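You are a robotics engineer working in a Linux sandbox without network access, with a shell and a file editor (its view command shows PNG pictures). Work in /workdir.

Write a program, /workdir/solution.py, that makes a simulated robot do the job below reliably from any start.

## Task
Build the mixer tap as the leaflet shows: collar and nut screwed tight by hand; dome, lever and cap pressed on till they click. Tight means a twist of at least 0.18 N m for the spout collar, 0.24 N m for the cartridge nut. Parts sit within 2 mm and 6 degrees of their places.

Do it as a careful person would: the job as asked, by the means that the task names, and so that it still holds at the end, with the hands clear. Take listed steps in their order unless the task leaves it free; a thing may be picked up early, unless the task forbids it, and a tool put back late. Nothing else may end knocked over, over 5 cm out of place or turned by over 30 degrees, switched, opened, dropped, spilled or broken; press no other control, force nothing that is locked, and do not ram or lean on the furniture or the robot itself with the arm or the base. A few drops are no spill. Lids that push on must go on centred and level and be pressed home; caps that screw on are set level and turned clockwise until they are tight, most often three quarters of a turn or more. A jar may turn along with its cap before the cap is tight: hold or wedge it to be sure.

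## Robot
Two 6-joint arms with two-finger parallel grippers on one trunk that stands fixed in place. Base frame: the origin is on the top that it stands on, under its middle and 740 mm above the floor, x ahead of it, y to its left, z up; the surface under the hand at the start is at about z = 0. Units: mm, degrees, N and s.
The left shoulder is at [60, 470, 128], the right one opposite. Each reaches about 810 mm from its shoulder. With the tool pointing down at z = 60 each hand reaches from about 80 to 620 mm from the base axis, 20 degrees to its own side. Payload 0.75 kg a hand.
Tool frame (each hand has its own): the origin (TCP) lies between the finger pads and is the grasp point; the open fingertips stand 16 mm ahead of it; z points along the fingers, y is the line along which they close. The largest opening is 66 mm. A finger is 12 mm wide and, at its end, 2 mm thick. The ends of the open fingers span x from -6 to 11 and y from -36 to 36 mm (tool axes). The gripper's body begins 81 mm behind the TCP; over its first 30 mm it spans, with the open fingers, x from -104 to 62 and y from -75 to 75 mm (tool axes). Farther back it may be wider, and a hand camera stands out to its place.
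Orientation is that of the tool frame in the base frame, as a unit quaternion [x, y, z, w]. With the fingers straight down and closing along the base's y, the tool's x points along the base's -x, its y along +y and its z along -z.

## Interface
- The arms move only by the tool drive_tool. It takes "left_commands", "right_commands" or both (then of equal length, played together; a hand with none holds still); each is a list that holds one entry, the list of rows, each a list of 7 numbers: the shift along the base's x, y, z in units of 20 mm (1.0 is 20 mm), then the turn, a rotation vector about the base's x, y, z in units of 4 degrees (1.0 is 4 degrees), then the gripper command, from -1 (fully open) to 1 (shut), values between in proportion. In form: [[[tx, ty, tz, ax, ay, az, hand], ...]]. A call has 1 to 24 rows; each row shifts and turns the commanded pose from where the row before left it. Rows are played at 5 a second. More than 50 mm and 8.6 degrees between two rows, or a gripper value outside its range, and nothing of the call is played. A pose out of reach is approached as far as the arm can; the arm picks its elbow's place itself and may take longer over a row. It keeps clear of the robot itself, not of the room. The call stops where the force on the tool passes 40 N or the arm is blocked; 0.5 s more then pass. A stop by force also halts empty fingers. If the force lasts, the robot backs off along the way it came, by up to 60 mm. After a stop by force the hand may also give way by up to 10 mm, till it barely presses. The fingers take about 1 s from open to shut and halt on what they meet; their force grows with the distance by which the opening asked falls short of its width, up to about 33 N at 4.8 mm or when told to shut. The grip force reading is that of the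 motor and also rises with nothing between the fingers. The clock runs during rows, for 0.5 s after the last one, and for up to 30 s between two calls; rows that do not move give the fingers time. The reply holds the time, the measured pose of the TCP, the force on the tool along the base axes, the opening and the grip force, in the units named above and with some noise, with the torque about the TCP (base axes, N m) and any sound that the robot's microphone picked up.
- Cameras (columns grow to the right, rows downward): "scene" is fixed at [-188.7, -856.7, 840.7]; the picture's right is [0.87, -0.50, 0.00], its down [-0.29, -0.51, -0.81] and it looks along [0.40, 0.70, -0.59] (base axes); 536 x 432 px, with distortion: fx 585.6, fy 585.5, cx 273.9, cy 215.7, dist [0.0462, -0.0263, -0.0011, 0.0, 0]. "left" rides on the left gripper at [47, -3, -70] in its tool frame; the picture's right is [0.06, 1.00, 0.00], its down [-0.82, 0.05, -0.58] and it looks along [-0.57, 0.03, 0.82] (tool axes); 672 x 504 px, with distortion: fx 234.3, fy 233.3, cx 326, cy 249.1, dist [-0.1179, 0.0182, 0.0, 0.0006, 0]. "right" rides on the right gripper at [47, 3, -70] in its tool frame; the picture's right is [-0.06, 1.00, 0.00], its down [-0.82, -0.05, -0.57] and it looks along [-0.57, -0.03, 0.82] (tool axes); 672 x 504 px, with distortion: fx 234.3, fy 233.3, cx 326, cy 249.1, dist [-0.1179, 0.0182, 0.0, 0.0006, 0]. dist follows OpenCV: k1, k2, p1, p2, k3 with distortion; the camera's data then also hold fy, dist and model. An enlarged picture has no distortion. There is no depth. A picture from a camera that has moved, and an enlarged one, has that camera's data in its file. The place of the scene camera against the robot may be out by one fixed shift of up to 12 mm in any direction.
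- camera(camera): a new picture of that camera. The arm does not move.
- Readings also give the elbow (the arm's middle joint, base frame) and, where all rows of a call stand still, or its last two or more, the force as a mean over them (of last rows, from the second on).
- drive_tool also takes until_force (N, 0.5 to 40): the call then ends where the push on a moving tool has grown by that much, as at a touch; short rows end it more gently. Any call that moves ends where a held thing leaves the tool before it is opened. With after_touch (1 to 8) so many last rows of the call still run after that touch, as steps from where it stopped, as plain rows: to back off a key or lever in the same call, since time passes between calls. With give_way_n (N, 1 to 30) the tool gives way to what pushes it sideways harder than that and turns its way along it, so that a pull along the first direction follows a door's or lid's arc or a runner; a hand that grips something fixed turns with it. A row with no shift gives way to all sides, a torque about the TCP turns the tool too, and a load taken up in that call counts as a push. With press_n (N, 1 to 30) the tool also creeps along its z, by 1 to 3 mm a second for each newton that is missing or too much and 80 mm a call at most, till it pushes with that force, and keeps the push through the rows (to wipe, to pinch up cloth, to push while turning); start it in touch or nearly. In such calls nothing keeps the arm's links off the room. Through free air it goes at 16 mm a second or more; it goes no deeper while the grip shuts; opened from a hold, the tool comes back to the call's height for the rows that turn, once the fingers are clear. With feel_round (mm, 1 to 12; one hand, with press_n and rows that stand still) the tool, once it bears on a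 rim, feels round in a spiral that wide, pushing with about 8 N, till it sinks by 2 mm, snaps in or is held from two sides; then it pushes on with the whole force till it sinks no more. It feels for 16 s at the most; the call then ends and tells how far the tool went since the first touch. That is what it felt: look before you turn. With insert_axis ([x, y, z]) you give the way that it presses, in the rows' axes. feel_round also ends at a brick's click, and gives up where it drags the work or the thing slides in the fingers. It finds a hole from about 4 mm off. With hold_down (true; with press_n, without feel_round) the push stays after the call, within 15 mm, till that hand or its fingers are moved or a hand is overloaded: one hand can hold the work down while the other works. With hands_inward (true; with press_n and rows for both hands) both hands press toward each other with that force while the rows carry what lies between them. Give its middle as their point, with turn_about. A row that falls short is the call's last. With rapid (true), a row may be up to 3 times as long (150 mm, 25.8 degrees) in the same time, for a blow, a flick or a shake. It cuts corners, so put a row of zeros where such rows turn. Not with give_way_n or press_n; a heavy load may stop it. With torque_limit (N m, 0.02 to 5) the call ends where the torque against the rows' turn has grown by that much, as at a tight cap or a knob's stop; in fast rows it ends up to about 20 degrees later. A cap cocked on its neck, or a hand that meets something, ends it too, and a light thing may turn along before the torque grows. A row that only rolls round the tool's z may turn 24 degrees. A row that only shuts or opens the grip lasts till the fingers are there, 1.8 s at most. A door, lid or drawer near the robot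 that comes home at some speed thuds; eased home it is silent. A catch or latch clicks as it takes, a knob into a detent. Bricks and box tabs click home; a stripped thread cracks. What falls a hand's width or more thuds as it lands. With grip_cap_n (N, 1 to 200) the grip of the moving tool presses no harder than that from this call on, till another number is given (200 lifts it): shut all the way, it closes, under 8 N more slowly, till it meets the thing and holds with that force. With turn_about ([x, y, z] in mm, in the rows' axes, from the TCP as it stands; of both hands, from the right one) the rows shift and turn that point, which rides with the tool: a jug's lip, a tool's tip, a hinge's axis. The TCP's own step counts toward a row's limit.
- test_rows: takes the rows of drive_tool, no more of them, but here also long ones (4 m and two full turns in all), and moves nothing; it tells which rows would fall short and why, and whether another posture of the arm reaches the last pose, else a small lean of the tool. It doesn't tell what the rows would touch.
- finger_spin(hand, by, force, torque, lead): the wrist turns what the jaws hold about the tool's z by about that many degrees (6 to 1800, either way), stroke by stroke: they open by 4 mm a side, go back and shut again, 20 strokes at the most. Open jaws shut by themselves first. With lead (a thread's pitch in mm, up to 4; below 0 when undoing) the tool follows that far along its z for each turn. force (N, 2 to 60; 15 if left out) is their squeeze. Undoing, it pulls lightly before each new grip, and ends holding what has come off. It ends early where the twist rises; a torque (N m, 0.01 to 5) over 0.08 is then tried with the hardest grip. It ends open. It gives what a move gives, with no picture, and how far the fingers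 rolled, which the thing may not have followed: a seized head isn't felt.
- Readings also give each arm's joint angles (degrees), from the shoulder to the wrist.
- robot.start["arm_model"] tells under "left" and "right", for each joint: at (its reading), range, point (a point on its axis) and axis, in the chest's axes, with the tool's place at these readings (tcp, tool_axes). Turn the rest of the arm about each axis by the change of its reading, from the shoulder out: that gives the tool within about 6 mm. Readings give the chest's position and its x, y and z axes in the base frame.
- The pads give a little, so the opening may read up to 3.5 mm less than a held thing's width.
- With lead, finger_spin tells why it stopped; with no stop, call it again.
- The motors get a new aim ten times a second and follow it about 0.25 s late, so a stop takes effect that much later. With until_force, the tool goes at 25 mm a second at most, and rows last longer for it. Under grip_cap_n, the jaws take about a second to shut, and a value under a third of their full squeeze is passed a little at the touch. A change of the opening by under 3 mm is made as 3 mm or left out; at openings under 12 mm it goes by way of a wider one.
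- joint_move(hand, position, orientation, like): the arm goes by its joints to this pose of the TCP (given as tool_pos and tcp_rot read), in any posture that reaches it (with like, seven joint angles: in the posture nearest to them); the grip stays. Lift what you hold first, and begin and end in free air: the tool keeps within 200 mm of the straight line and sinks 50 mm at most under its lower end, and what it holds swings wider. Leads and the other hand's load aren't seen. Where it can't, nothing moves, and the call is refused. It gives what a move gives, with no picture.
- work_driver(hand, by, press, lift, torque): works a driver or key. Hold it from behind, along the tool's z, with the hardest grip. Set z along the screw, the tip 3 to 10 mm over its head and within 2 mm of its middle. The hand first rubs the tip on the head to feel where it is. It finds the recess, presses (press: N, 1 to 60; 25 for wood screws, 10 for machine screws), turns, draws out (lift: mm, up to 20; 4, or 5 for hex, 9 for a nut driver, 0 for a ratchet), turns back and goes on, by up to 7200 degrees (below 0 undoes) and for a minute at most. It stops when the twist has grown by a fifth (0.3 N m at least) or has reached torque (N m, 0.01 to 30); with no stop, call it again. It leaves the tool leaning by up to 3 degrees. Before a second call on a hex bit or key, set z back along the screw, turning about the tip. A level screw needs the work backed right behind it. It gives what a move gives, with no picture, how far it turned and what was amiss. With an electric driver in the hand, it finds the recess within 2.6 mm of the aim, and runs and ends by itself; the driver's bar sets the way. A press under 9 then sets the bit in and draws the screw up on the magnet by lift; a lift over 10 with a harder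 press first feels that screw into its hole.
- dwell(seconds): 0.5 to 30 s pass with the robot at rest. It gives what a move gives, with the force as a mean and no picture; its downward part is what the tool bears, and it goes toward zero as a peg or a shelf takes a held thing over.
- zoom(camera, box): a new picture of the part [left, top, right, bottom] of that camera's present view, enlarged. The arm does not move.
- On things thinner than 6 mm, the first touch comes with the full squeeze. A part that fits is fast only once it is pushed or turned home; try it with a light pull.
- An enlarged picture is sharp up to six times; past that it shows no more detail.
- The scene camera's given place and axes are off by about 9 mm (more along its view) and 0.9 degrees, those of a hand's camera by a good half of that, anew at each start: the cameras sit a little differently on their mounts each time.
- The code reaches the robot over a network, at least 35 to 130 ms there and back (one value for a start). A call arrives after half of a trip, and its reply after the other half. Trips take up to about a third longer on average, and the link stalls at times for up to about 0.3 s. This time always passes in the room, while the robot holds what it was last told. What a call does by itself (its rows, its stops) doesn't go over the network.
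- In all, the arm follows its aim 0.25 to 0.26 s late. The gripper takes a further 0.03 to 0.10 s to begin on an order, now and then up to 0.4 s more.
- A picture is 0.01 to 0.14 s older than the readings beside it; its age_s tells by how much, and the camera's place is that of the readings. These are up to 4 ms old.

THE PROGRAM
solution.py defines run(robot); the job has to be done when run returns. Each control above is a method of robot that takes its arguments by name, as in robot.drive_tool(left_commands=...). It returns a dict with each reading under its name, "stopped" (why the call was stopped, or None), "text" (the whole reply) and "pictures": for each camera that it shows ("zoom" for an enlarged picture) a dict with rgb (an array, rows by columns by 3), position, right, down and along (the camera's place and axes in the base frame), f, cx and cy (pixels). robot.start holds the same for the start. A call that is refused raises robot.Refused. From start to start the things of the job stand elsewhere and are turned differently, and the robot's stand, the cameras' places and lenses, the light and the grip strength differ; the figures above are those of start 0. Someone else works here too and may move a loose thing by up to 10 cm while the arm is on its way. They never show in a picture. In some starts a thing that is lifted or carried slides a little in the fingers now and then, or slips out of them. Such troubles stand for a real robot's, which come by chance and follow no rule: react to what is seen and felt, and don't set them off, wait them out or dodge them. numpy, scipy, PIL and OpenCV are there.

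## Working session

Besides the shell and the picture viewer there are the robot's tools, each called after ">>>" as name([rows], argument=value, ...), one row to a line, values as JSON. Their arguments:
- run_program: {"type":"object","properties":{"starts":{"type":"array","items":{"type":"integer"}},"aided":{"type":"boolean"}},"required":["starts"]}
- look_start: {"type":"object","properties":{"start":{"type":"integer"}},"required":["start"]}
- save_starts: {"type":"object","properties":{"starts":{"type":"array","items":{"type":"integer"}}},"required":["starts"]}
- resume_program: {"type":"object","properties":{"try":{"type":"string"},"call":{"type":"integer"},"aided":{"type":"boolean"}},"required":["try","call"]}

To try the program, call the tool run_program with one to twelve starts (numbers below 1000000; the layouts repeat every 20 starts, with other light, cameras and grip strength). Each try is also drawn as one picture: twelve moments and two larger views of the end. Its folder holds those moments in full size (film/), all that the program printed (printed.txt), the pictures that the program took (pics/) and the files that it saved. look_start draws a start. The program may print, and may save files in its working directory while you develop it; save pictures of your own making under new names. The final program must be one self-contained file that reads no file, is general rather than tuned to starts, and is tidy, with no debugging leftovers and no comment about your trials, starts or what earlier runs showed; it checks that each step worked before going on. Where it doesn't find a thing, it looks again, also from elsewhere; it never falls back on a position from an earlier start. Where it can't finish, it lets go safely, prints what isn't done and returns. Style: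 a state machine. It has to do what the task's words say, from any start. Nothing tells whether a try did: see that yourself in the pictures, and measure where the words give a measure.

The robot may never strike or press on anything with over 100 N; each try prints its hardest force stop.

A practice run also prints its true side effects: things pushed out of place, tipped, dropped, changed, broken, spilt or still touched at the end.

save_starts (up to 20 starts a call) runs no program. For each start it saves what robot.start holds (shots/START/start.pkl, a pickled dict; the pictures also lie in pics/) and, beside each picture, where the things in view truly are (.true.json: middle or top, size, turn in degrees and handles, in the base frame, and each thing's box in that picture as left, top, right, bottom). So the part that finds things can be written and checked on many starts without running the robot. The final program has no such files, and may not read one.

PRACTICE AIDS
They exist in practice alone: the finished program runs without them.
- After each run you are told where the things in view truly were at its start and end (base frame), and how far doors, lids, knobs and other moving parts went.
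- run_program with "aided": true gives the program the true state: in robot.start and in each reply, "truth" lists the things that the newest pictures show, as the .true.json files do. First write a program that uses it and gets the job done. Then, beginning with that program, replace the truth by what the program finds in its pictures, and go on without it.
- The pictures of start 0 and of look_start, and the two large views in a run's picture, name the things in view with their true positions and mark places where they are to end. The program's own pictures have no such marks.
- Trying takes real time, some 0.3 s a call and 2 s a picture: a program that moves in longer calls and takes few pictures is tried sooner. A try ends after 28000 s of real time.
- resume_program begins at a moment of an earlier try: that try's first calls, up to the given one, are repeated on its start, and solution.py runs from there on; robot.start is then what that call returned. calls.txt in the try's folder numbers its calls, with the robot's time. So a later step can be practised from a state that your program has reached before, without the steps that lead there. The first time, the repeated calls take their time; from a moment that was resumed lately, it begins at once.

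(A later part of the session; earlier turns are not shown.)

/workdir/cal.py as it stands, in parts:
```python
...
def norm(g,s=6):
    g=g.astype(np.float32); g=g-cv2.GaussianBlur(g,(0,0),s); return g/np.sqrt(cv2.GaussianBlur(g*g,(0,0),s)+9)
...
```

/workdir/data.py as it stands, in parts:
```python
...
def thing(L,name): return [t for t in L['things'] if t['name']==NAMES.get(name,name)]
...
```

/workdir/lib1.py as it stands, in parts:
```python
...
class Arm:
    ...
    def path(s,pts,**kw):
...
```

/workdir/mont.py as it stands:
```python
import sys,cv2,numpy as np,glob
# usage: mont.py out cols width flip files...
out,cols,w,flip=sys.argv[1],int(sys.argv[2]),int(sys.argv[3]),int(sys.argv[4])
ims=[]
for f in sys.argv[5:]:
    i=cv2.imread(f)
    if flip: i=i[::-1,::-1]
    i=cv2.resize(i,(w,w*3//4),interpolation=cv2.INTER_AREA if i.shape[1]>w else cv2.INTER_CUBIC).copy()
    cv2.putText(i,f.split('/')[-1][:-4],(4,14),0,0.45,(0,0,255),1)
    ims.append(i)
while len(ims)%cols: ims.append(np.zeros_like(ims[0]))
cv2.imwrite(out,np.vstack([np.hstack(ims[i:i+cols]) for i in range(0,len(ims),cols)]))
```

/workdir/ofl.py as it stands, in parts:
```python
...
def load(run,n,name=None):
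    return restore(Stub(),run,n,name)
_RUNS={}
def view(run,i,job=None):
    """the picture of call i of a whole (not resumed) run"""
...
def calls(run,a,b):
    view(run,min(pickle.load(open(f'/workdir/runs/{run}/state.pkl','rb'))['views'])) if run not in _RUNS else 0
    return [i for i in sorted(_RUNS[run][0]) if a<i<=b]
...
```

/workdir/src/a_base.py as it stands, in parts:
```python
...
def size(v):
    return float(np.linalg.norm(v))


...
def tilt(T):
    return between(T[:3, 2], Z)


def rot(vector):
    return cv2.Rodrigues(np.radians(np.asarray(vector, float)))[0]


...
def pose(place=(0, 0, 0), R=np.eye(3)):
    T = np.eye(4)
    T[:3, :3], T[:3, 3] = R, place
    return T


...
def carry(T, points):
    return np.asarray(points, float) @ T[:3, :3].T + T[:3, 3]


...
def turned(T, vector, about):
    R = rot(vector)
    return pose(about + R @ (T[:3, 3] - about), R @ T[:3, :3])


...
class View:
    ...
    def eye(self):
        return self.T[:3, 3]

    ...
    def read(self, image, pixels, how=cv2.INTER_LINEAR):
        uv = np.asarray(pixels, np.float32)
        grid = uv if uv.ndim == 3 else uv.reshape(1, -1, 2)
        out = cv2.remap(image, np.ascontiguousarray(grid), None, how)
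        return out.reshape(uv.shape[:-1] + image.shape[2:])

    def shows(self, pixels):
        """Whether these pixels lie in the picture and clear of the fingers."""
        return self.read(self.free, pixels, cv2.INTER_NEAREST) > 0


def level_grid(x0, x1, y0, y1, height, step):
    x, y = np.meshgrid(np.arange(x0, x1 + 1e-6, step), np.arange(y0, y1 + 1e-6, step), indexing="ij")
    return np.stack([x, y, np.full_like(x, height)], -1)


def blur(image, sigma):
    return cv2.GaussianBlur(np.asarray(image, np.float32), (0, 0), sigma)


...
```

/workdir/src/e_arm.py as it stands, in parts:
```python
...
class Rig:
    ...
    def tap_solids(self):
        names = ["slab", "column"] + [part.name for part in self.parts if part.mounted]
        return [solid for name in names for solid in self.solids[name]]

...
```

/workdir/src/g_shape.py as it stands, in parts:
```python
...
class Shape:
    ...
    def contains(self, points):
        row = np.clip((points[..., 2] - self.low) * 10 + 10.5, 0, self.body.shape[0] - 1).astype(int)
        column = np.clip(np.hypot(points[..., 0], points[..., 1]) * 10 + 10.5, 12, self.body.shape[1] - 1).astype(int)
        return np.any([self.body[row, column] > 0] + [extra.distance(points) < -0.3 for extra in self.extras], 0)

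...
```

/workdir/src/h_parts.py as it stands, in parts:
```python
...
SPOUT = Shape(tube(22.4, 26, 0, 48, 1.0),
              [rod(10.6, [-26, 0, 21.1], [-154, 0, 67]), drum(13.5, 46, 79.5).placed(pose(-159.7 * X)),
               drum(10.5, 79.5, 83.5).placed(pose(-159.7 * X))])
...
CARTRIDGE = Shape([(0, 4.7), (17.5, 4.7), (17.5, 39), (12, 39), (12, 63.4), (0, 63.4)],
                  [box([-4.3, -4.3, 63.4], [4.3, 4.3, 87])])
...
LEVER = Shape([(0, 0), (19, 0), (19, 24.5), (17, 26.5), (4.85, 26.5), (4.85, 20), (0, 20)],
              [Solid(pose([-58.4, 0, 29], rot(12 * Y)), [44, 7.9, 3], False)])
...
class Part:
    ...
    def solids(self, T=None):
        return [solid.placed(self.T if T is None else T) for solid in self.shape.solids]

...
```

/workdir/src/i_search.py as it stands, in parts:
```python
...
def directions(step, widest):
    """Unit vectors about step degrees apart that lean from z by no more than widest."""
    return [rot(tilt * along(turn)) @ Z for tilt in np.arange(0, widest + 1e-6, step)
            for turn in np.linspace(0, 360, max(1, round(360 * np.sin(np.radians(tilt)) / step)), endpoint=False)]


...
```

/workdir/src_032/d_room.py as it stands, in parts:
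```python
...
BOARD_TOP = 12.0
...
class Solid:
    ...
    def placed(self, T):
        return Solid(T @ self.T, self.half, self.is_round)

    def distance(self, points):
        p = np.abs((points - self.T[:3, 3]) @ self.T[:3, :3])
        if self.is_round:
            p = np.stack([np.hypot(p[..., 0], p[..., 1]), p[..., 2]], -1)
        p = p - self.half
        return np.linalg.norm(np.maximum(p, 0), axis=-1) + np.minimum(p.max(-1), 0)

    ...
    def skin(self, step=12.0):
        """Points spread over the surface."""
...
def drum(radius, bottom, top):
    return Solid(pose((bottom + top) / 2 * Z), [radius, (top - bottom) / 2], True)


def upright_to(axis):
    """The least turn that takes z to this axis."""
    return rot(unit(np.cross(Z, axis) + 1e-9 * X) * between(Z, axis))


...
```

```bash
cd /workdir && cat > t52.py <<'EOF'
"""truth of the dropped part after each test drop"""
import pickle,re,glob,sys,numpy as np
NAMES = {'lower slide ring': 'slide ring', 'upper slide ring': 'slide ring', 'spout': 'tap spout', 'collar': 'spout collar', 'cartridge': 'tap cartridge', 'nut': 'cartridge nut', 'dome': 'dome cover', 'lever': 'tap lever', 'cap': 'lever cap'}
for d in sorted(sum((glob.glob(f'runs/{r}_*') for r in sys.argv[1:]),[])):
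    try: log=pickle.load(open(d+'/log.pkl','rb'))
    except Exception: continue
    t=open(d+'/log.txt').read()
    for m in re.finditer(r'SETBACK (.*?) bring dropped in row (\d+)\n(?:.*\n)*?STATE (\w+) .*?call (\d+).*\n(?:.*\n)*?STATE (\w+) .*?call (\d+)',t):
        n=int(m[6]); seen=[x for _,_,r in log[n:n+40] for x in r.get('truth') or []]; b=[x for x in seen if x['name']=='tap body'][0]
        p=[x for x in seen if x['name']==NAMES[m[1]]]; res=re.search(r'RESULT '+m[1]+' (.*)',t)
        print(d[5:],m[1],'row',m[2],m[5],n,p and ((np.array(p[0]['centre'])-[*b['centre'][:2],0]).tolist(),'tilt',p[0]['tilt'],'yaw',p[0]['yaw']),res and res[1])
EOF
python t52.py 034 035
```

```text
034_start200 cap row 14 scan 70 ([36.0, -127.0, 20.0], 'tilt', 41, 'yaw', 63.0) FAILED 22
034_start200 dome row 9 scan 198 ([139.0, -187.0, 22.0], 'tilt', 0, 'yaw', -95.0) ok 19
034_start200 lever row 10 scan 266 ([26.0, -136.0, 26.0], 'tilt', 14, 'yaw', -47.0) ok 12
034_start201 spout row 11 scan 72 ([26.0, 224.0, 32.0], 'tilt', 90, 'yaw', -169.0) FAILED 22
034_start201 lever row 7 scan 213 ([47.0, -218.0, 23.0], 'tilt', 22, 'yaw', -101.0) ok 12
034_start201 cap row 7 scan 284 ([-32.0, -196.0, 19.0], 'tilt', 0, 'yaw', -89.0) ok 12
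035_start202 collar row 17 scan 71 ([-183.0, 214.0, 13.0], 'tilt', 14, 'yaw', -32.0) ok 12
035_start202 lever row 14 scan 142 ([100.0, -182.0, 27.0], 'tilt', 90, 'yaw', -99.0) FAILED 28
035_start202 nut row 7 scan 261 ([49.0, -198.0, 23.0], 'tilt', 0, 'yaw', 130.0) ok 18
035_start203 cap row 15 scan 70 ([93.0, -158.0, 19.0], 'tilt', 180, 'yaw', -168.0) ok 16
035_start203 collar row 18 scan 161 ([-72.0, 131.0, 19.0], 'tilt', 0, 'yaw', -75.0) ok 12
035_start203 lever row 12 scan 234 ([-6.0, -103.0, 27.0], 'tilt', 90, 'yaw', -174.0) FAILED 28
035_start205 dome row 8 scan 70 ([21.0, -126.0, 22.0], 'tilt', 0, 'yaw', -81.0) FAILED 28
035_start205 cartridge row 18 scan 199 ([176.0, -84.0, 17.0], 'tilt', 90, 'yaw', 163.0) ok 12
035_start205 collar row 16 scan 322 ([-200.0, 108.0, 7.0], 'tilt', 0, 'yaw', -61.0) ok 20
035_start206 cartridge row 8 scan 70 ([-36.0, -141.0, 42.0], 'tilt', 73, 'yaw', -152.0) ok 16
035_start206 spout row 18 scan 164 ([-31.0, 180.0, 32.0], 'tilt', 90, 'yaw', -164.0) FAILED 28
035_start206 cap row 9 scan 314 ([-26.0, -233.0, 19.0], 'tilt', 180, 'yaw', 84.0) ok 16
035_start208 nut row 17 scan 70 ([-638.0, -1362.0, -719.0], 'tilt', 90, 'yaw', -73.0) FAILED 28
035_start208 lever row 9 scan 247 ([15.0, -122.0, 31.0], 'tilt', 166, 'yaw', 111.0) WRONG WAY UP 22
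035_start208 collar row 16 scan 381 ([-199.0, 232.0, 26.0], 'tilt', 90, 'yaw', -40.0) WRONG WAY UP 12
035_start209 cartridge row 12 scan 70 ([92.0, -230.0, 38.0], 'tilt', 75, 'yaw', 61.0) ok 12
035_start209 nut row 7 scan 142 ([142.0, -55.0, 23.0], 'tilt', 0, 'yaw', -33.0) ok 12
035_start209 spout row 11 scan 211 ([0.0, 228.0, 32.0], 'tilt', 90, 'yaw', -31.0) ok 26
035_start210 dome row 11 scan 70 ([117.0, -23.0, 22.0], 'tilt', 0, 'yaw', -96.0) ok 12
035_start210 cartridge row 9 scan 134 ([28.0, -103.0, 30.0], 'tilt', 90, 'yaw', 102.0) FAILED 28
035_start210 collar row 11 scan 229 ([-148.0, 215.0, 19.0], 'tilt', 0, 'yaw', -28.0) ok 12
035_start212 cap row 14 scan 70 ([-41.0, -270.0, 20.0], 'tilt', 41, 'yaw', -87.0) ok 12
035_start212 lever row 18 inspect 139 ([-48.0, -71.0, 61.0], 'tilt', 175, 'yaw', 98.0) FAILED 28
035_start212 nut row 15 scan 270 ([124.0, -79.0, 23.0], 'tilt', 0, 'yaw', -16.0) ok 18
035_start214 cartridge row 13 scan 69 ([111.0, 92.0, 54.0], 'tilt', 10, 'yaw', -95.0) ok 12
035_start214 dome row 12 scan 134 ([91.0, -142.0, 22.0], 'tilt', 0, 'yaw', -126.0) ok 12
035_start214 cap row 17 inspect 197 ([-51.0, -457.0, 7.0], 'tilt', 180, 'yaw', -31.0) FAILED 28
```

```bash
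cd /workdir && cp -r src src_035 && cat > hull.py <<'EOF'
from scipy.ndimage import gaussian_filter
from scipy.spatial.transform import Rotation

class Hull:
    """What the pictures say of each small cube over the table: above 0 where they show a thing that isn't yet known."""

    CELL, CORNER = 3.0, np.array([-291.0, -510.0, -6.0])

    def __init__(self, views, known, tint, board):
        maps = [self._unexplained(view, known, tint) for view in views]
        levels = []
        for z in self.CORNER[2] + self.CELL * np.arange(34):
            grid = level_grid(self.CORNER[0], 300, self.CORNER[1], 510, z, self.CELL)
            says = np.array([view.read(layers, view.pixels(grid)) for view, layers in zip(views, maps)]).sum(0)
            level = np.clip(says[..., 0] / np.maximum(says[..., 1], 1.5), -1, 1)
            levels.append(np.where((board.distance(grid) < 0) | (z < 0), -1, level).astype(np.float32))
        self.cubes = np.stack(levels, -1)

    @staticmethod
    def _unexplained(view, known, tint):
        """For each pixel: how far it speaks for the part or against it, and how much it counts."""
        warm = view.tones[..., 0] - view.tones[..., 2] - view.arm.white
        alike = np.clip((warm - 0.7 if tint == "brass" else 0.22 - warm) / 0.1, -1, 1)
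        free = view.free.copy()
        for solid in known + view.screens:
            points = solid.skin(10.0)
            pixels = view.pixels(points)
            pixels = pixels[np.abs(pixels - view.c).max(1) < 450]
            if len(pixels):
                outline = cv2.convexHull(np.int32(pixels))
                cv2.fillConvexPoly(free, outline, 0)
                cv2.polylines(free, [outline], True, 0, 5)
        return np.dstack([np.where(alike > 0, alike, 2 * alike) * free, free + 0.3 * (view.free - free)]).astype(np.float32)

    def _at(self, field, points):
        cells = np.clip(np.round((points - self.CORNER) / self.CELL).astype(int), 0, np.array(self.cubes.shape) - 1)
        return field[cells[..., 0], cells[..., 1], cells[..., 2]]

    def lumps(self, shape, most=3):
        """The middles of the likeliest lumps of about a part's size."""
        mass = np.maximum(self.cubes, 0).sum(-1)
        width = shape.radius / self.CELL
        merits, found = blur(mass, 0.7 * width) - blur(mass, 2 * width), []
        for _ in range(most):
            i, j = np.unravel_index(merits.argmax(), merits.shape)
            found.append((merits[i, j], self.CORNER + self.CELL * np.array([i, j, 0]) + (18 + shape.radius / 2) * Z))
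            cv2.circle(merits, (int(j), int(i)), int(2 * width + 8), -9, -1)
        return found

    def settle(self, shape, place):
        """Poses in which a part, begun at a place and turned every way, comes to rest within the lump; with their scores."""
        spins = range(0, 360, 30) if shape.extras and shape is not CARTRIDGE else [0]
        turns = np.array([upright_to(axis) @ rot(spin * Z) for axis in directions(30, 180) for spin in spins])
        body = filling(shape)
        middle = body.mean(0)
        body = body - middle
        places = place + turns @ (middle - shape.core)
        ease = np.linalg.inv(np.square(body).sum(1).mean() * np.eye(3) - body.T @ body / len(body))
        for width in (6.0, 3.5, 2.0):
            field = gaussian_filter(self.cubes, width / self.CELL)
            slopes = np.stack(np.gradient(field, self.CELL), -1) - np.float32(GRAV * Z)
            for _ in range(14):
                pulls = GAIN * width ** 2 * self._at(slopes, body @ turns.transpose(0, 2, 1) + places[:, None])
                places = places + pulls.mean(1)
                turns = turns @ Rotation.from_rotvec(np.cross(body, pulls @ turns).mean(1) @ ease).as_matrix()
        scores = self._at(field, body @ turns.transpose(0, 2, 1) + places[:, None]).mean(1) - GRAV * places[:, 2]
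        return [(scores[k], pose(places[k] - turns[k] @ middle, turns[k])) for k in np.argsort(-scores)]
GRAV,GAIN=0.004,2.0
def filling(shape):
    chance=np.random.default_rng(0)
    pts=chance.uniform(shape.skin.min(0),shape.skin.max(0),(20000,3))
    inside=shape.turned.contains(pts); bar=shape.contains(pts)&~inside
    return np.vstack([pts[inside][:120],pts[bar][:80 if shape in (SPOUT,LEVER) else 8]])
EOF
cat > t53.py <<'EOF'
exec(open('ofl.py').read()); exec(open('hull.py').read())
import re
CASES=[]
for d in sorted(glob.glob('runs/034_*')+glob.glob('runs/035_*')):
    if not os.path.exists(d+'/log.pkl'): continue
    for m in re.finditer(r'SETBACK (.*?) bring dropped in row (\d+)\n(?:.*\n)*?STATE (\w+) .*?call (\d+).*\n(?:.*\n)*?STATE (\w+) .*?call (\d+)',open(d+'/log.txt').read()):
        if m[5]=='scan': CASES.append((d[5:],int(m[6]),m[1]))
CASES+=[('032_start104',605,'cap'),('032_start104',154,'upper slide ring'),('034_start201',100,'spout'),('034_start201',123,'spout')]
def case(run,n,name):
    _RUNS.clear()
    job,st=load(run,n,'scan'); rig=job.rig; part=next(p for p in rig.parts if p.name==name); views=[]
    for i in calls(run,n,n+30):
        v=view(run,i,job)
        if 'zoom' in v.file or len(views)==10: break
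        v.screens=[]; views.append(v)
    log=_RUNS[run][1]; seen=[t for _,_,r in log[n:n+24] for t in r.get('truth') or []]; b=[t for t in seen if t['name']=='tap body'][0]
    ts=[t for t in seen if t['name']==NAMES[part.name]]; t=min(ts,key=lambda t:t['centre'][2]) if ts else None
    known=rig.tap_solids()+rig.solids['leaflet']+[s for p in rig.parts if p is not part and not p.mounted for s in rig.solids.get(p.name,[])]
    return job,part,views,known,t and (np.array(t['centre'])-[*b['centre'][:2],0],t['tilt'])
if __name__=='__main__':
  for k in eval(sys.argv[1]):
    if k>=len(CASES): break
    job,part,views,known,tr=case(*CASES[k]); t0=time.time()
    if tr is None or tr[0][2]<0: continue
    H=Hull(views,known,part.tint,job.rig.solids['board'][0]); t1=time.time(); out=[]
    cv2.imwrite(f'/tmp/h{k}.png',np.clip(np.maximum(H.cubes,0).sum(-1)*25,0,255).astype(np.uint8)[::-1,::-1])
    for merit,place in H.lumps(part.shape):
        F=H.settle(part.shape,place); err=lambda T:size(carry(T,part.shape.middle-2.35*Z*(part.shape is CARTRIDGE))-tr[0])
        good=next((i for i,(s,T) in enumerate(F) if err(T)<6 and abs(tilt(T)-tr[1])<15),None)
        out.append(f'{merit:.1f} s{F[0][0]:.2f} e{err(F[0][1]):.0f} t{tilt(F[0][1]):.0f}'+('' if good is None else f' #{good} {F[good][0]:.2f}'))
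    print(k,part.name[:6],tr[1],' | '.join(out),f'{t1-t0:.0f}+{time.time()-t1:.0f}s',flush=True)
EOF
export OMP_NUM_THREADS=1 OPENBLAS_NUM_THREADS=1
(python t53.py "range(0,40,2)" > /tmp/o1.txt 2>&1 & python t53.py "range(1,40,2)" > /tmp/o2.txt 2>&1; wait); sort -n /tmp/o1.txt /tmp/o2.txt
```

```text
0 cap 41 7.3 s0.92 e396 t107 | 6.6 s0.59 e470 t121 | 5.5 s0.61 e635 t175 4+2s
1 dome 0 11.0 s0.91 e447 t151 | 9.3 s0.91 e738 t173 | 6.7 s0.91 e736 t158 4+2s
2 lever 14 8.0 s0.83 e411 t128 | 6.0 s0.59 e667 t168 | 6.0 s0.46 e9 t115 #36 0.29 5+6s
3 spout 90 9.1 s0.58 e348 t93 | 8.5 s0.61 e454 t91 | 8.1 s0.44 e4 t109 #1 0.44 5+6s
4 lever 22 8.4 s0.65 e251 t74 | 8.4 s0.82 e367 t105 | 7.2 s0.72 e201 t123 5+5s
5 cap 0 9.3 s0.87 e516 t121 | 9.3 s0.90 e427 t39 | 7.6 s0.77 e425 t89 4+2s
6 collar 14 9.6 s0.86 e238 t110 | 7.4 s0.58 e627 t15 | 5.7 s0.44 e741 t138 5+2s
7 lever 90 6.4 s0.60 e435 t173 | 6.0 s0.59 e745 t170 | 5.7 s0.58 e448 t126 5+5s
8 nut 0 9.3 s0.92 e267 t156 | 7.5 s0.90 e325 t65 | 6.1 s0.88 e290 t163 5+2s
9 cap 180 7.2 s0.54 e547 t128 | 6.8 s0.65 e314 t110 | 6.6 s0.60 e394 t156 4+2s
10 collar 0 10.1 s0.89 e409 t109 | 8.8 s0.68 e521 t33 | 7.4 s0.59 e275 t4 4+2s
11 lever 90 7.9 s0.64 e365 t102 | 7.6 s0.58 e152 t81 | 6.5 s0.61 e136 t87 4+5s
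12 dome 0 10.0 s0.88 e684 t114 | 8.8 s0.58 e358 t174 | 7.4 s0.59 e126 t139 5+2s
13 cartri 90 9.2 s0.62 e426 t97 | 7.6 s0.57 e498 t91 | 7.1 s0.53 e323 t100 5+2s
14 collar 0 8.6 s0.89 e404 t110 | 8.5 s0.68 e448 t5 | 8.1 s0.68 e104 t93 5+2s
15 cartri 73 10.5 s0.80 e2 t67 #0 0.80 | 9.5 s0.89 e324 t71 | 7.9 s0.45 e452 t92 4+2s
16 spout 90 11.4 s0.85 e702 t87 | 9.8 s0.43 e5 t164 #2 0.42 | 7.5 s0.16 e76 t71 5+5s
17 cap 180 7.5 s0.93 e275 t137 | 5.5 s0.93 e685 t162 | 5.4 s0.61 e713 t174 4+2s
19 lever 166 6.5 s0.58 e146 t170 | 6.4 s0.60 e422 t172 | 6.1 s0.59 e111 t96 5+5s
20 collar 90 7.4 s0.58 e643 t16 | 6.9 s0.55 e388 t4 | 6.8 s0.57 e208 t18 5+2s
21 cartri 75 8.8 s0.61 e339 t98 | 8.1 s0.65 e10 t105 #10 0.58 | 6.8 s0.69 e225 t97 5+2s
22 nut 0 9.3 s0.90 e346 t168 | 6.4 s0.86 e411 t154 | 6.0 s0.87 e331 t168 5+2s
23 spout 90 8.5 s0.52 e8 t120 #2 0.51 | 8.5 s0.59 e317 t102 | 8.0 s0.51 e321 t96 4+5s
24 dome 0 7.2 s0.58 e531 t173 | 6.7 s0.57 e584 t167 | 3.8 s0.59 e644 t2 4+2s
25 cartri 90 6.3 s0.58 e407 t93 | 5.9 s0.59 e617 t95 | 5.6 s0.36 e8 t111 #2 0.36 4+2s
26 collar 0 7.2 s0.58 e636 t11 | 6.7 s0.57 e242 t16 | 3.8 s0.60 e309 t4 4+2s
27 cap 41 7.4 s0.66 e590 t82 | 6.5 s0.68 e560 t94 | 5.4 s0.61 e742 t173 5+2s
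28 nut 0 9.2 s0.92 e330 t164 | 7.0 s0.90 e391 t78 | 6.5 s0.89 e315 t24 5+2s
29 cartri 10 10.4 s0.65 e6 t14 #0 0.65 | 6.2 s0.58 e613 t93 | 5.9 s0.59 e501 t95 4+2s
30 dome 0 7.4 s0.58 e429 t170 | 6.7 s0.57 e669 t167 | 5.7 s0.43 e207 t1 4+2s
31 cap 180 6.5 s0.56 e588 t85 | 5.5 s0.53 e565 t98 | 5.4 s0.61 e170 t175 5+2s
32 upper  22 7.4 s0.58 e745 t17 | 7.1 s0.69 e283 t145 | 4.1 s0.57 e317 t44 4+2s
33 spout 90 11.0 s0.89 e753 t22 | 9.0 s0.90 e431 t21 | 8.6 s0.41 e4 t114 #1 0.40 4+5s
34 spout 90 9.3 s0.58 e297 t95 | 8.3 s0.59 e322 t100 | 8.2 s0.38 e6 t81 #2 0.34 4+5s
```

```bash
cd /workdir && python mont.py v/m.png 3 420 0 /tmp/h0.png /tmp/h3.png /tmp/h7.png /tmp/h11.png /tmp/h12.png /tmp/h25.png
```

```text
(no output)
```

View /workdir/v/m.png

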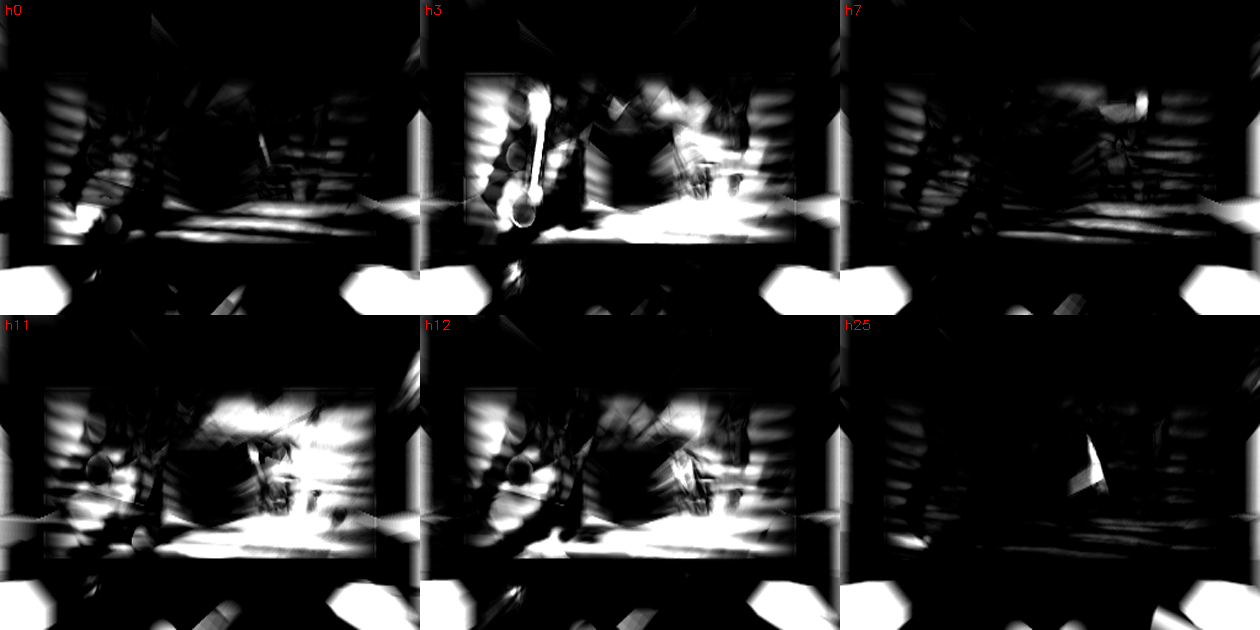

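```bash
cd /workdir && python - <<'EOF'
s=open('hull.py').read()
s=s.replace('''        alike = np.clip((warm - 0.7 if tint == "brass" else 0.22 - warm) / 0.1, -1, 1)
''','''        pixels = view.pixels(level_grid(-150, 150, -390, 390, BOARD_TOP, 10))
        wood = np.percentile(view.read(warm, pixels)[view.shows(pixels)], 60)
        alike = np.clip((warm - wood - 0.5) / 0.1 if tint == "brass" else (TH - warm / wood) / 0.2, -1, 1)
''').replace("GRAV,GAIN=","TH=0.45;GRAV,GAIN=").replace("np.array([-291.0, -510.0, -6.0])","np.array([-270.0, -471.0, -6.0])").replace("self.CORNER[1], 510,","self.CORNER[1], 471,")
open('hull.py','w').write(s)
s=open('t53.py').read()
s=s.replace("    return job,part,views","    known+=[drum(150,0,70).placed(pose(a.shoulder*[1,1,0])) for a in rig.arms]\n    return job,part,views")
open('t53.py','w').write(s)
EOF
export OMP_NUM_THREADS=1 OPENBLAS_NUM_THREADS=1
(python t53.py "[0,3,7,8]" > /tmp/o1.txt 2>&1 & python t53.py "[11,12,25,10]" > /tmp/o2.txt 2>&1; wait); sort -n /tmp/o1.txt /tmp/o2.txt;  python mont.py v/m.png 4 330 0 /tmp/h{0,3,7,8,10,11,12,25}.png
```

```text
0 cap 41 3.8 s-1.04 e365 t180 | 2.2 s-1.04 e327 t180 | 1.5 s-0.12 e5 t113 #20 -0.15 4+1s
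3 spout 90 5.7 s0.12 e4 t102 #0 0.12 | 3.8 s-0.32 e775 t102 | 1.9 s-0.20 e6 t45 4+5s
7 lever 90 4.5 s-0.58 e336 t45 | 2.8 s0.10 e5 t115 | 1.6 s-0.68 e324 t68 4+5s
8 nut 0 9.2 s0.91 e267 t172 | 6.5 s0.88 e325 t69 | 6.0 s0.88 e290 t37 4+1s
10 collar 0 3.9 s-0.37 e612 t91 | 1.7 s-1.07 e259 t60 | 1.5 s-1.07 e341 t60 4+1s
11 lever 90 4.6 s-0.56 e415 t39 | 2.7 s0.02 e46 t143 #466 -0.41 | 2.3 s-0.70 e266 t67 4+5s
12 dome 0 1.5 s-0.13 e17 t142 | 1.0 s-1.07 e359 t150 | 0.4 s-1.07 e606 t90 4+2s
25 cartri 90 4.6 s0.33 e5 t105 #0 0.33 | 0.9 s0.07 e11 t83 | 0.8 s-0.10 e55 t92 4+2s
```

View /workdir/v/m.png

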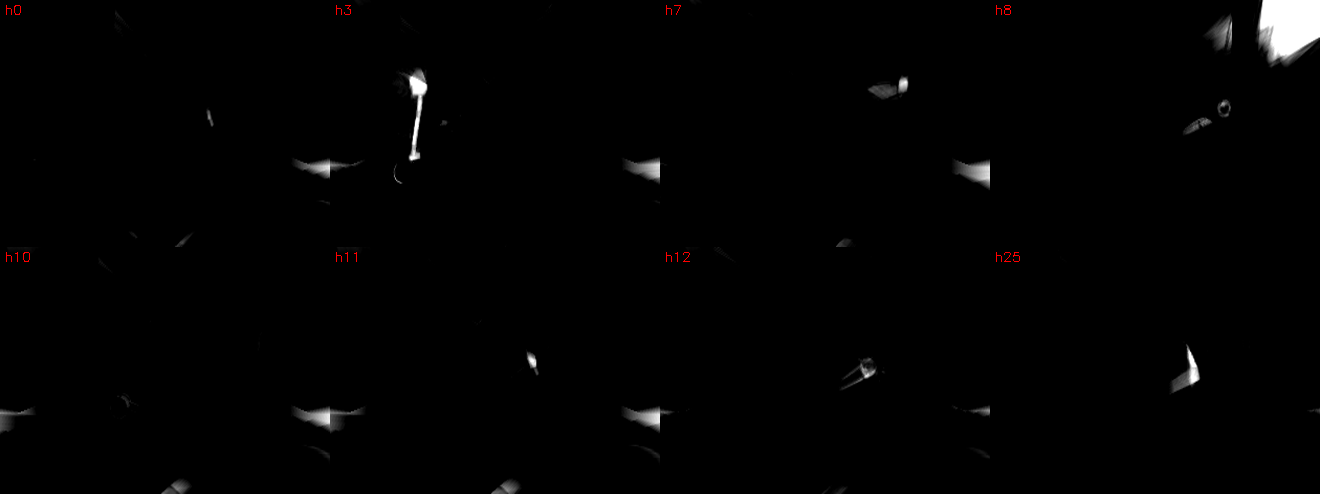

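```bash
cd /workdir && cat > hull.py <<'EOF'
def unexplained(view, known, tint):
    """For each pixel: how far it has a part's colour rather than the wood's, and whether it shows no known thing."""
    warm = view.tones[..., 0] - view.tones[..., 2] - view.arm.white
    pixels = view.pixels(level_grid(-150, 150, -390, 390, BOARD_TOP, 10))
    wood = np.percentile(view.read(warm, pixels)[view.shows(pixels)], 60)
    alike = np.clip((warm - wood - 0.4) / 0.2 if tint == "brass" else (TH - warm / wood) / 0.3, 0, 1)
    free = view.free.copy()
    for solid in known + view.screens:
        pixels = view.pixels(solid.skin(10.0))
        pixels = np.int32(pixels[np.abs(pixels - view.c).max(1) < 450])
        if len(pixels):
            cv2.fillConvexPoly(free, cv2.convexHull(pixels), 0)
    free = cv2.erode(free, np.ones((5, 5)))
    return np.dstack([alike * free, free]).astype(np.float32)


def find_lumps(views, known, part):
    """The places where the pictures agree on a lump of a part's colour and size, the likeliest first."""
    grid = level_grid(-270, 300, -471, 471, BOARD_TOP + 10, 3.0)
    votes, voters = np.moveaxis(sum(view.read(unexplained(view, known, part.tint), view.pixels(grid)) for view in views), -1, 0)
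    share, width = np.square(votes / (voters + 0.5)), part.shape.radius / 3
    merits, places = blur(share, 0.7 * width) - K * blur(share, 2 * width), []
    global SHARE; SHARE=share
    while len(places) < 3:
        i, j = np.unravel_index(merits.argmax(), merits.shape)
        places.append((merits[i,j],grid[i, j]))
        merits[np.linalg.norm(grid - grid[i, j], axis=-1) < 50] = -1
    return places
TH,K=0.6,1.5
EOF
python - <<'EOF'
s=open('t53.py').read(); s=s[:s.index("    H=Hull(")]+'''    L=find_lumps(views,known,part); cv2.imwrite(f'/tmp/h{k}.png',np.clip(SHARE*400,0,255).astype(np.uint8)[::-1,::-1])
    print(k,part.name[:6],tr[1],' | '.join(f'{m:.2f} e{size((p-tr[0])[:2]):.0f}'+(f' {p[:2]}' if size((p-tr[0])[:2])>90 else '') for m,p in L),flush=True)
'''
open('t53.py','w').write(s)
EOF
export OMP_NUM_THREADS=1 OPENBLAS_NUM_THREADS=1
(python t53.py "range(0,40,2)" > /tmp/o1.txt 2>&1 & python t53.py "range(1,40,2)" > /tmp/o2.txt 2>&1; wait); sort -n /tmp/o1.txt /tmp/o2.txt | sed 's/\.\s*/./g;s/\.\]/]/g' | cut -c1-90; grep -h "on tap cap" runs/032*/log.txt | cut -c1-20 | tr '\n' ' '
```

```text
0 cap 41 0.12 e1 | 0.01 e297 [ 261.-321] | 0.00 e340 [237.147]
1 dome 0 0.21 e4 | 0.01 e190 [ 270.-324] | 0.00 e522 [ 48.327]
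2 lever 14 0.21 e48 | 0.10 e39 | 0.01 e343 [228.141]
3 spout 90 0.27 e91 [117.222] | 0.12 e77 | 0.05 e26
4 lever 22 0.25 e47 | 0.20 e35 | 0.12 e470 [-57.240]
5 cap 0 0.29 e431 [-60.234] | 0.21 e1 | 0.16 e448 [114.228]
6 collar 14 0.02 e10 | 0.00 e566 [  84.-285] | 0.00 e338 [135.99]
7 lever 90 0.19 e48 | 0.07 e35 | 0.00 e280 [132.96]
8 nut 0 0.16 e2 | 0.12 e250 [ 216.-384] | 0.12 e282 [ 300.-327]
9 cap 180 0.22 e1 | 0.02 e209 [126.48] | 0.01 e99 [  75.-255]
10 collar 0 0.03 e21 | 0.00 e34 | 0.00 e212 [123.48]
11 lever 90 0.11 e51 | 0.01 e201 [123.51] | 0.00 e470 [-117.354]
12 dome 0 0.12 e3 | 0.00 e253 [ 264.-195] | 0.00 e512 [-111.369]
13 cartri 90 0.27 e13 | 0.14 e169 [  12.-126] | 0.04 e211 [  48.-252]
14 collar 0 0.04 e266 [ 18.261] | 0.01 e14 | 0.01 e262 [-18.297]
15 cartri 73 0.36 e19 | 0.08 e34 | 0.00 e488 [-123.339]
16 spout 90 0.26 e88 | 0.18 e80 | 0.05 e29
17 cap 180 0.15 e1 | 0.01 e82 | 0.00 e587 [267.276]
19 lever 166 0.17 e55 | 0.17 e7 | 0.03 e57
20 collar 90 0.16 e599 [  45.-315] | 0.16 e561 [  69.-261] | 0.09 e3
21 cartri 75 0.37 e16 | 0.00 e614 [-123.345] | 0.00 e124 [ 126.-111]
22 nut 0 0.22 e7 | 0.09 e315 [ 300.-327] | 0.09 e334 [ 216.-381]
23 spout 90 0.26 e82 | 0.15 e82 | 0.13 e565 [ -63.-333]
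24 dome 0 0.22 e2 | 0.00 e261 [  87.-282] | 0.00 e395 [300.327]
25 cartri 90 0.19 e25 | 0.10 e26 | 0.00 e163 [  87.-255]
26 collar 0 0.03 e180 [ -3.321] | 0.01 e265 [105.294] | 0.00 e202 [-18.369]
27 cap 41 0.16 e1 | 0.00 e620 [-120.345] | 0.00 e126 [  84.-288]
28 nut 0 0.20 e6 | 0.10 e316 [ 216.-381] | 0.09 e304 [ 300.-327]
29 cartri 10 0.33 e6 | 0.05 e70 | 0.00 e333 [300.366]
30 dome 0 0.16 e4 | 0.03 e409 [ 21.261] | 0.02 e337 [-138.105]
31 cap 180 0.26 e4 | 0.01 e752 [300.330] | 0.00 e567 [  0.273]
32 upper  22 0.03 e10 | 0.00 e292 [300.327] | 0.00 e581 [  87.-285]
33 spout 90 0.22 e95 [120.213] | 0.12 e68 | 0.12 e17
34 spout 90 0.21 e91 [117.222] | 0.12 e78 | 0.05 e5
   on tap cap 0.66 7    on tap cap 0.59 7    on tap cap 0.53 7    on tap cap 0.54 7    on tap cap 0.54 7    on tap cap 0.54 7    on tap cap 0.55 7    on tap cap 0.54 7    on tap cap 0.54 7    on tap cap 0.53 7    on tap cap 0.53 7    on tap cap 0.61 7    on tap cap 0.66 7    on tap cap 0.57 7    on tap cap 0.66 7    on tap cap 0.6 73    on tap cap 0.65 7    on tap cap 0.6 72 
```

```bash
cd /workdir; wc -l src/*.py; cat build.sh; cat hull.py; cat t53.py
```

```text
   209 src/a_base.py
   174 src/b_slab.py
    63 src/c_chain.py
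   105 src/d_room.py
   374 src/e_arm.py
   100 src/f_survey.py
   189 src/g_shape.py
    80 src/h_parts.py
   243 src/i_search.py
   239 src/j_handle.py
   200 src/l_screw.py
   337 src/m_job.py
    72 src/z_dev.py
  2385 total
#!/bin/sh
# build.sh [experiment.py]: with an argument builds a development version
cd /workdir
if [ -n "$1" ]; then cat src/[a-y]_*.py src/z_dev.py "$@" > solution.py; else cat src/[a-y]_*.py > solution.py; fi
python -m py_compile solution.py
def unexplained(view, known, tint):
    """For each pixel: how far it has a part's colour rather than the wood's, and whether it shows no known thing."""
    warm = view.tones[..., 0] - view.tones[..., 2] - view.arm.white
    pixels = view.pixels(level_grid(-150, 150, -390, 390, BOARD_TOP, 10))
    wood = np.percentile(view.read(warm, pixels)[view.shows(pixels)], 60)
    alike = np.clip((warm - wood - 0.4) / 0.2 if tint == "brass" else (TH - warm / wood) / 0.3, 0, 1)
    free = view.free.copy()
    for solid in known + view.screens:
        pixels = view.pixels(solid.skin(10.0))
        pixels = np.int32(pixels[np.abs(pixels - view.c).max(1) < 450])
        if len(pixels):
            cv2.fillConvexPoly(free, cv2.convexHull(pixels), 0)
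    free = cv2.erode(free, np.ones((5, 5)))
    return np.dstack([alike * free, free]).astype(np.float32)


def find_lumps(views, known, part):
    """The places where the pictures agree on a lump of a part's colour and size, the likeliest first."""
    grid = level_grid(-270, 300, -471, 471, BOARD_TOP + 10, 3.0)
    votes, voters = np.moveaxis(sum(view.read(unexplained(view, known, part.tint), view.pixels(grid)) for view in views), -1, 0)
    share, width = np.square(votes / (voters + 0.5)), part.shape.radius / 3
    merits, places = blur(share, 0.7 * width) - K * blur(share, 2 * width), []
    global SHARE; SHARE=share
    while len(places) < 3:
        i, j = np.unravel_index(merits.argmax(), merits.shape)
        places.append((merits[i,j],grid[i, j]))
        merits[np.linalg.norm(grid - grid[i, j], axis=-1) < 50] = -1
    return places
TH,K=0.6,1.5
exec(open('ofl.py').read()); exec(open('hull.py').read())
import re
CASES=[]
for d in sorted(glob.glob('runs/034_*')+glob.glob('runs/035_*')):
    if not os.path.exists(d+'/log.pkl'): continue
    for m in re.finditer(r'SETBACK (.*?) bring dropped in row (\d+)\n(?:.*\n)*?STATE (\w+) .*?call (\d+).*\n(?:.*\n)*?STATE (\w+) .*?call (\d+)',open(d+'/log.txt').read()):
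        if m[5]=='scan': CASES.append((d[5:],int(m[6]),m[1]))
CASES+=[('032_start104',605,'cap'),('032_start104',154,'upper slide ring'),('034_start201',100,'spout'),('034_start201',123,'spout')]
def case(run,n,name):
    _RUNS.clear()
    job,st=load(run,n,'scan'); rig=job.rig; part=next(p for p in rig.parts if p.name==name); views=[]
    for i in calls(run,n,n+30):
        v=view(run,i,job)
        if 'zoom' in v.file or len(views)==10: break
        v.screens=[]; views.append(v)
    log=_RUNS[run][1]; seen=[t for _,_,r in log[n:n+24] for t in r.get('truth') or []]; b=[t for t in seen if t['name']=='tap body'][0]
    ts=[t for t in seen if t['name']==NAMES[part.name]]; t=min(ts,key=lambda t:t['centre'][2]) if ts else None
    known=rig.tap_solids()+rig.solids['leaflet']+[s for p in rig.parts if p is not part and not p.mounted for s in rig.solids.get(p.name,[])]
    known+=[drum(150,0,70).placed(pose(a.shoulder*[1,1,0])) for a in rig.arms]
    return job,part,views,known,t and (np.array(t['centre'])-[*b['centre'][:2],0],t['tilt'])
if __name__=='__main__':
  for k in eval(sys.argv[1]):
    if k>=len(CASES): break
    job,part,views,known,tr=case(*CASES[k]); t0=time.time()
    if tr is None or tr[0][2]<0: continue
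    L=find_lumps(views,known,part); cv2.imwrite(f'/tmp/h{k}.png',np.clip(SHARE*400,0,255).astype(np.uint8)[::-1,::-1])
    print(k,part.name[:6],tr[1],' | '.join(f'{m:.2f} e{size((p-tr[0])[:2]):.0f}'+(f' {p[:2]}' if size((p-tr[0])[:2])>90 else '') for m,p in L),flush=True)
```

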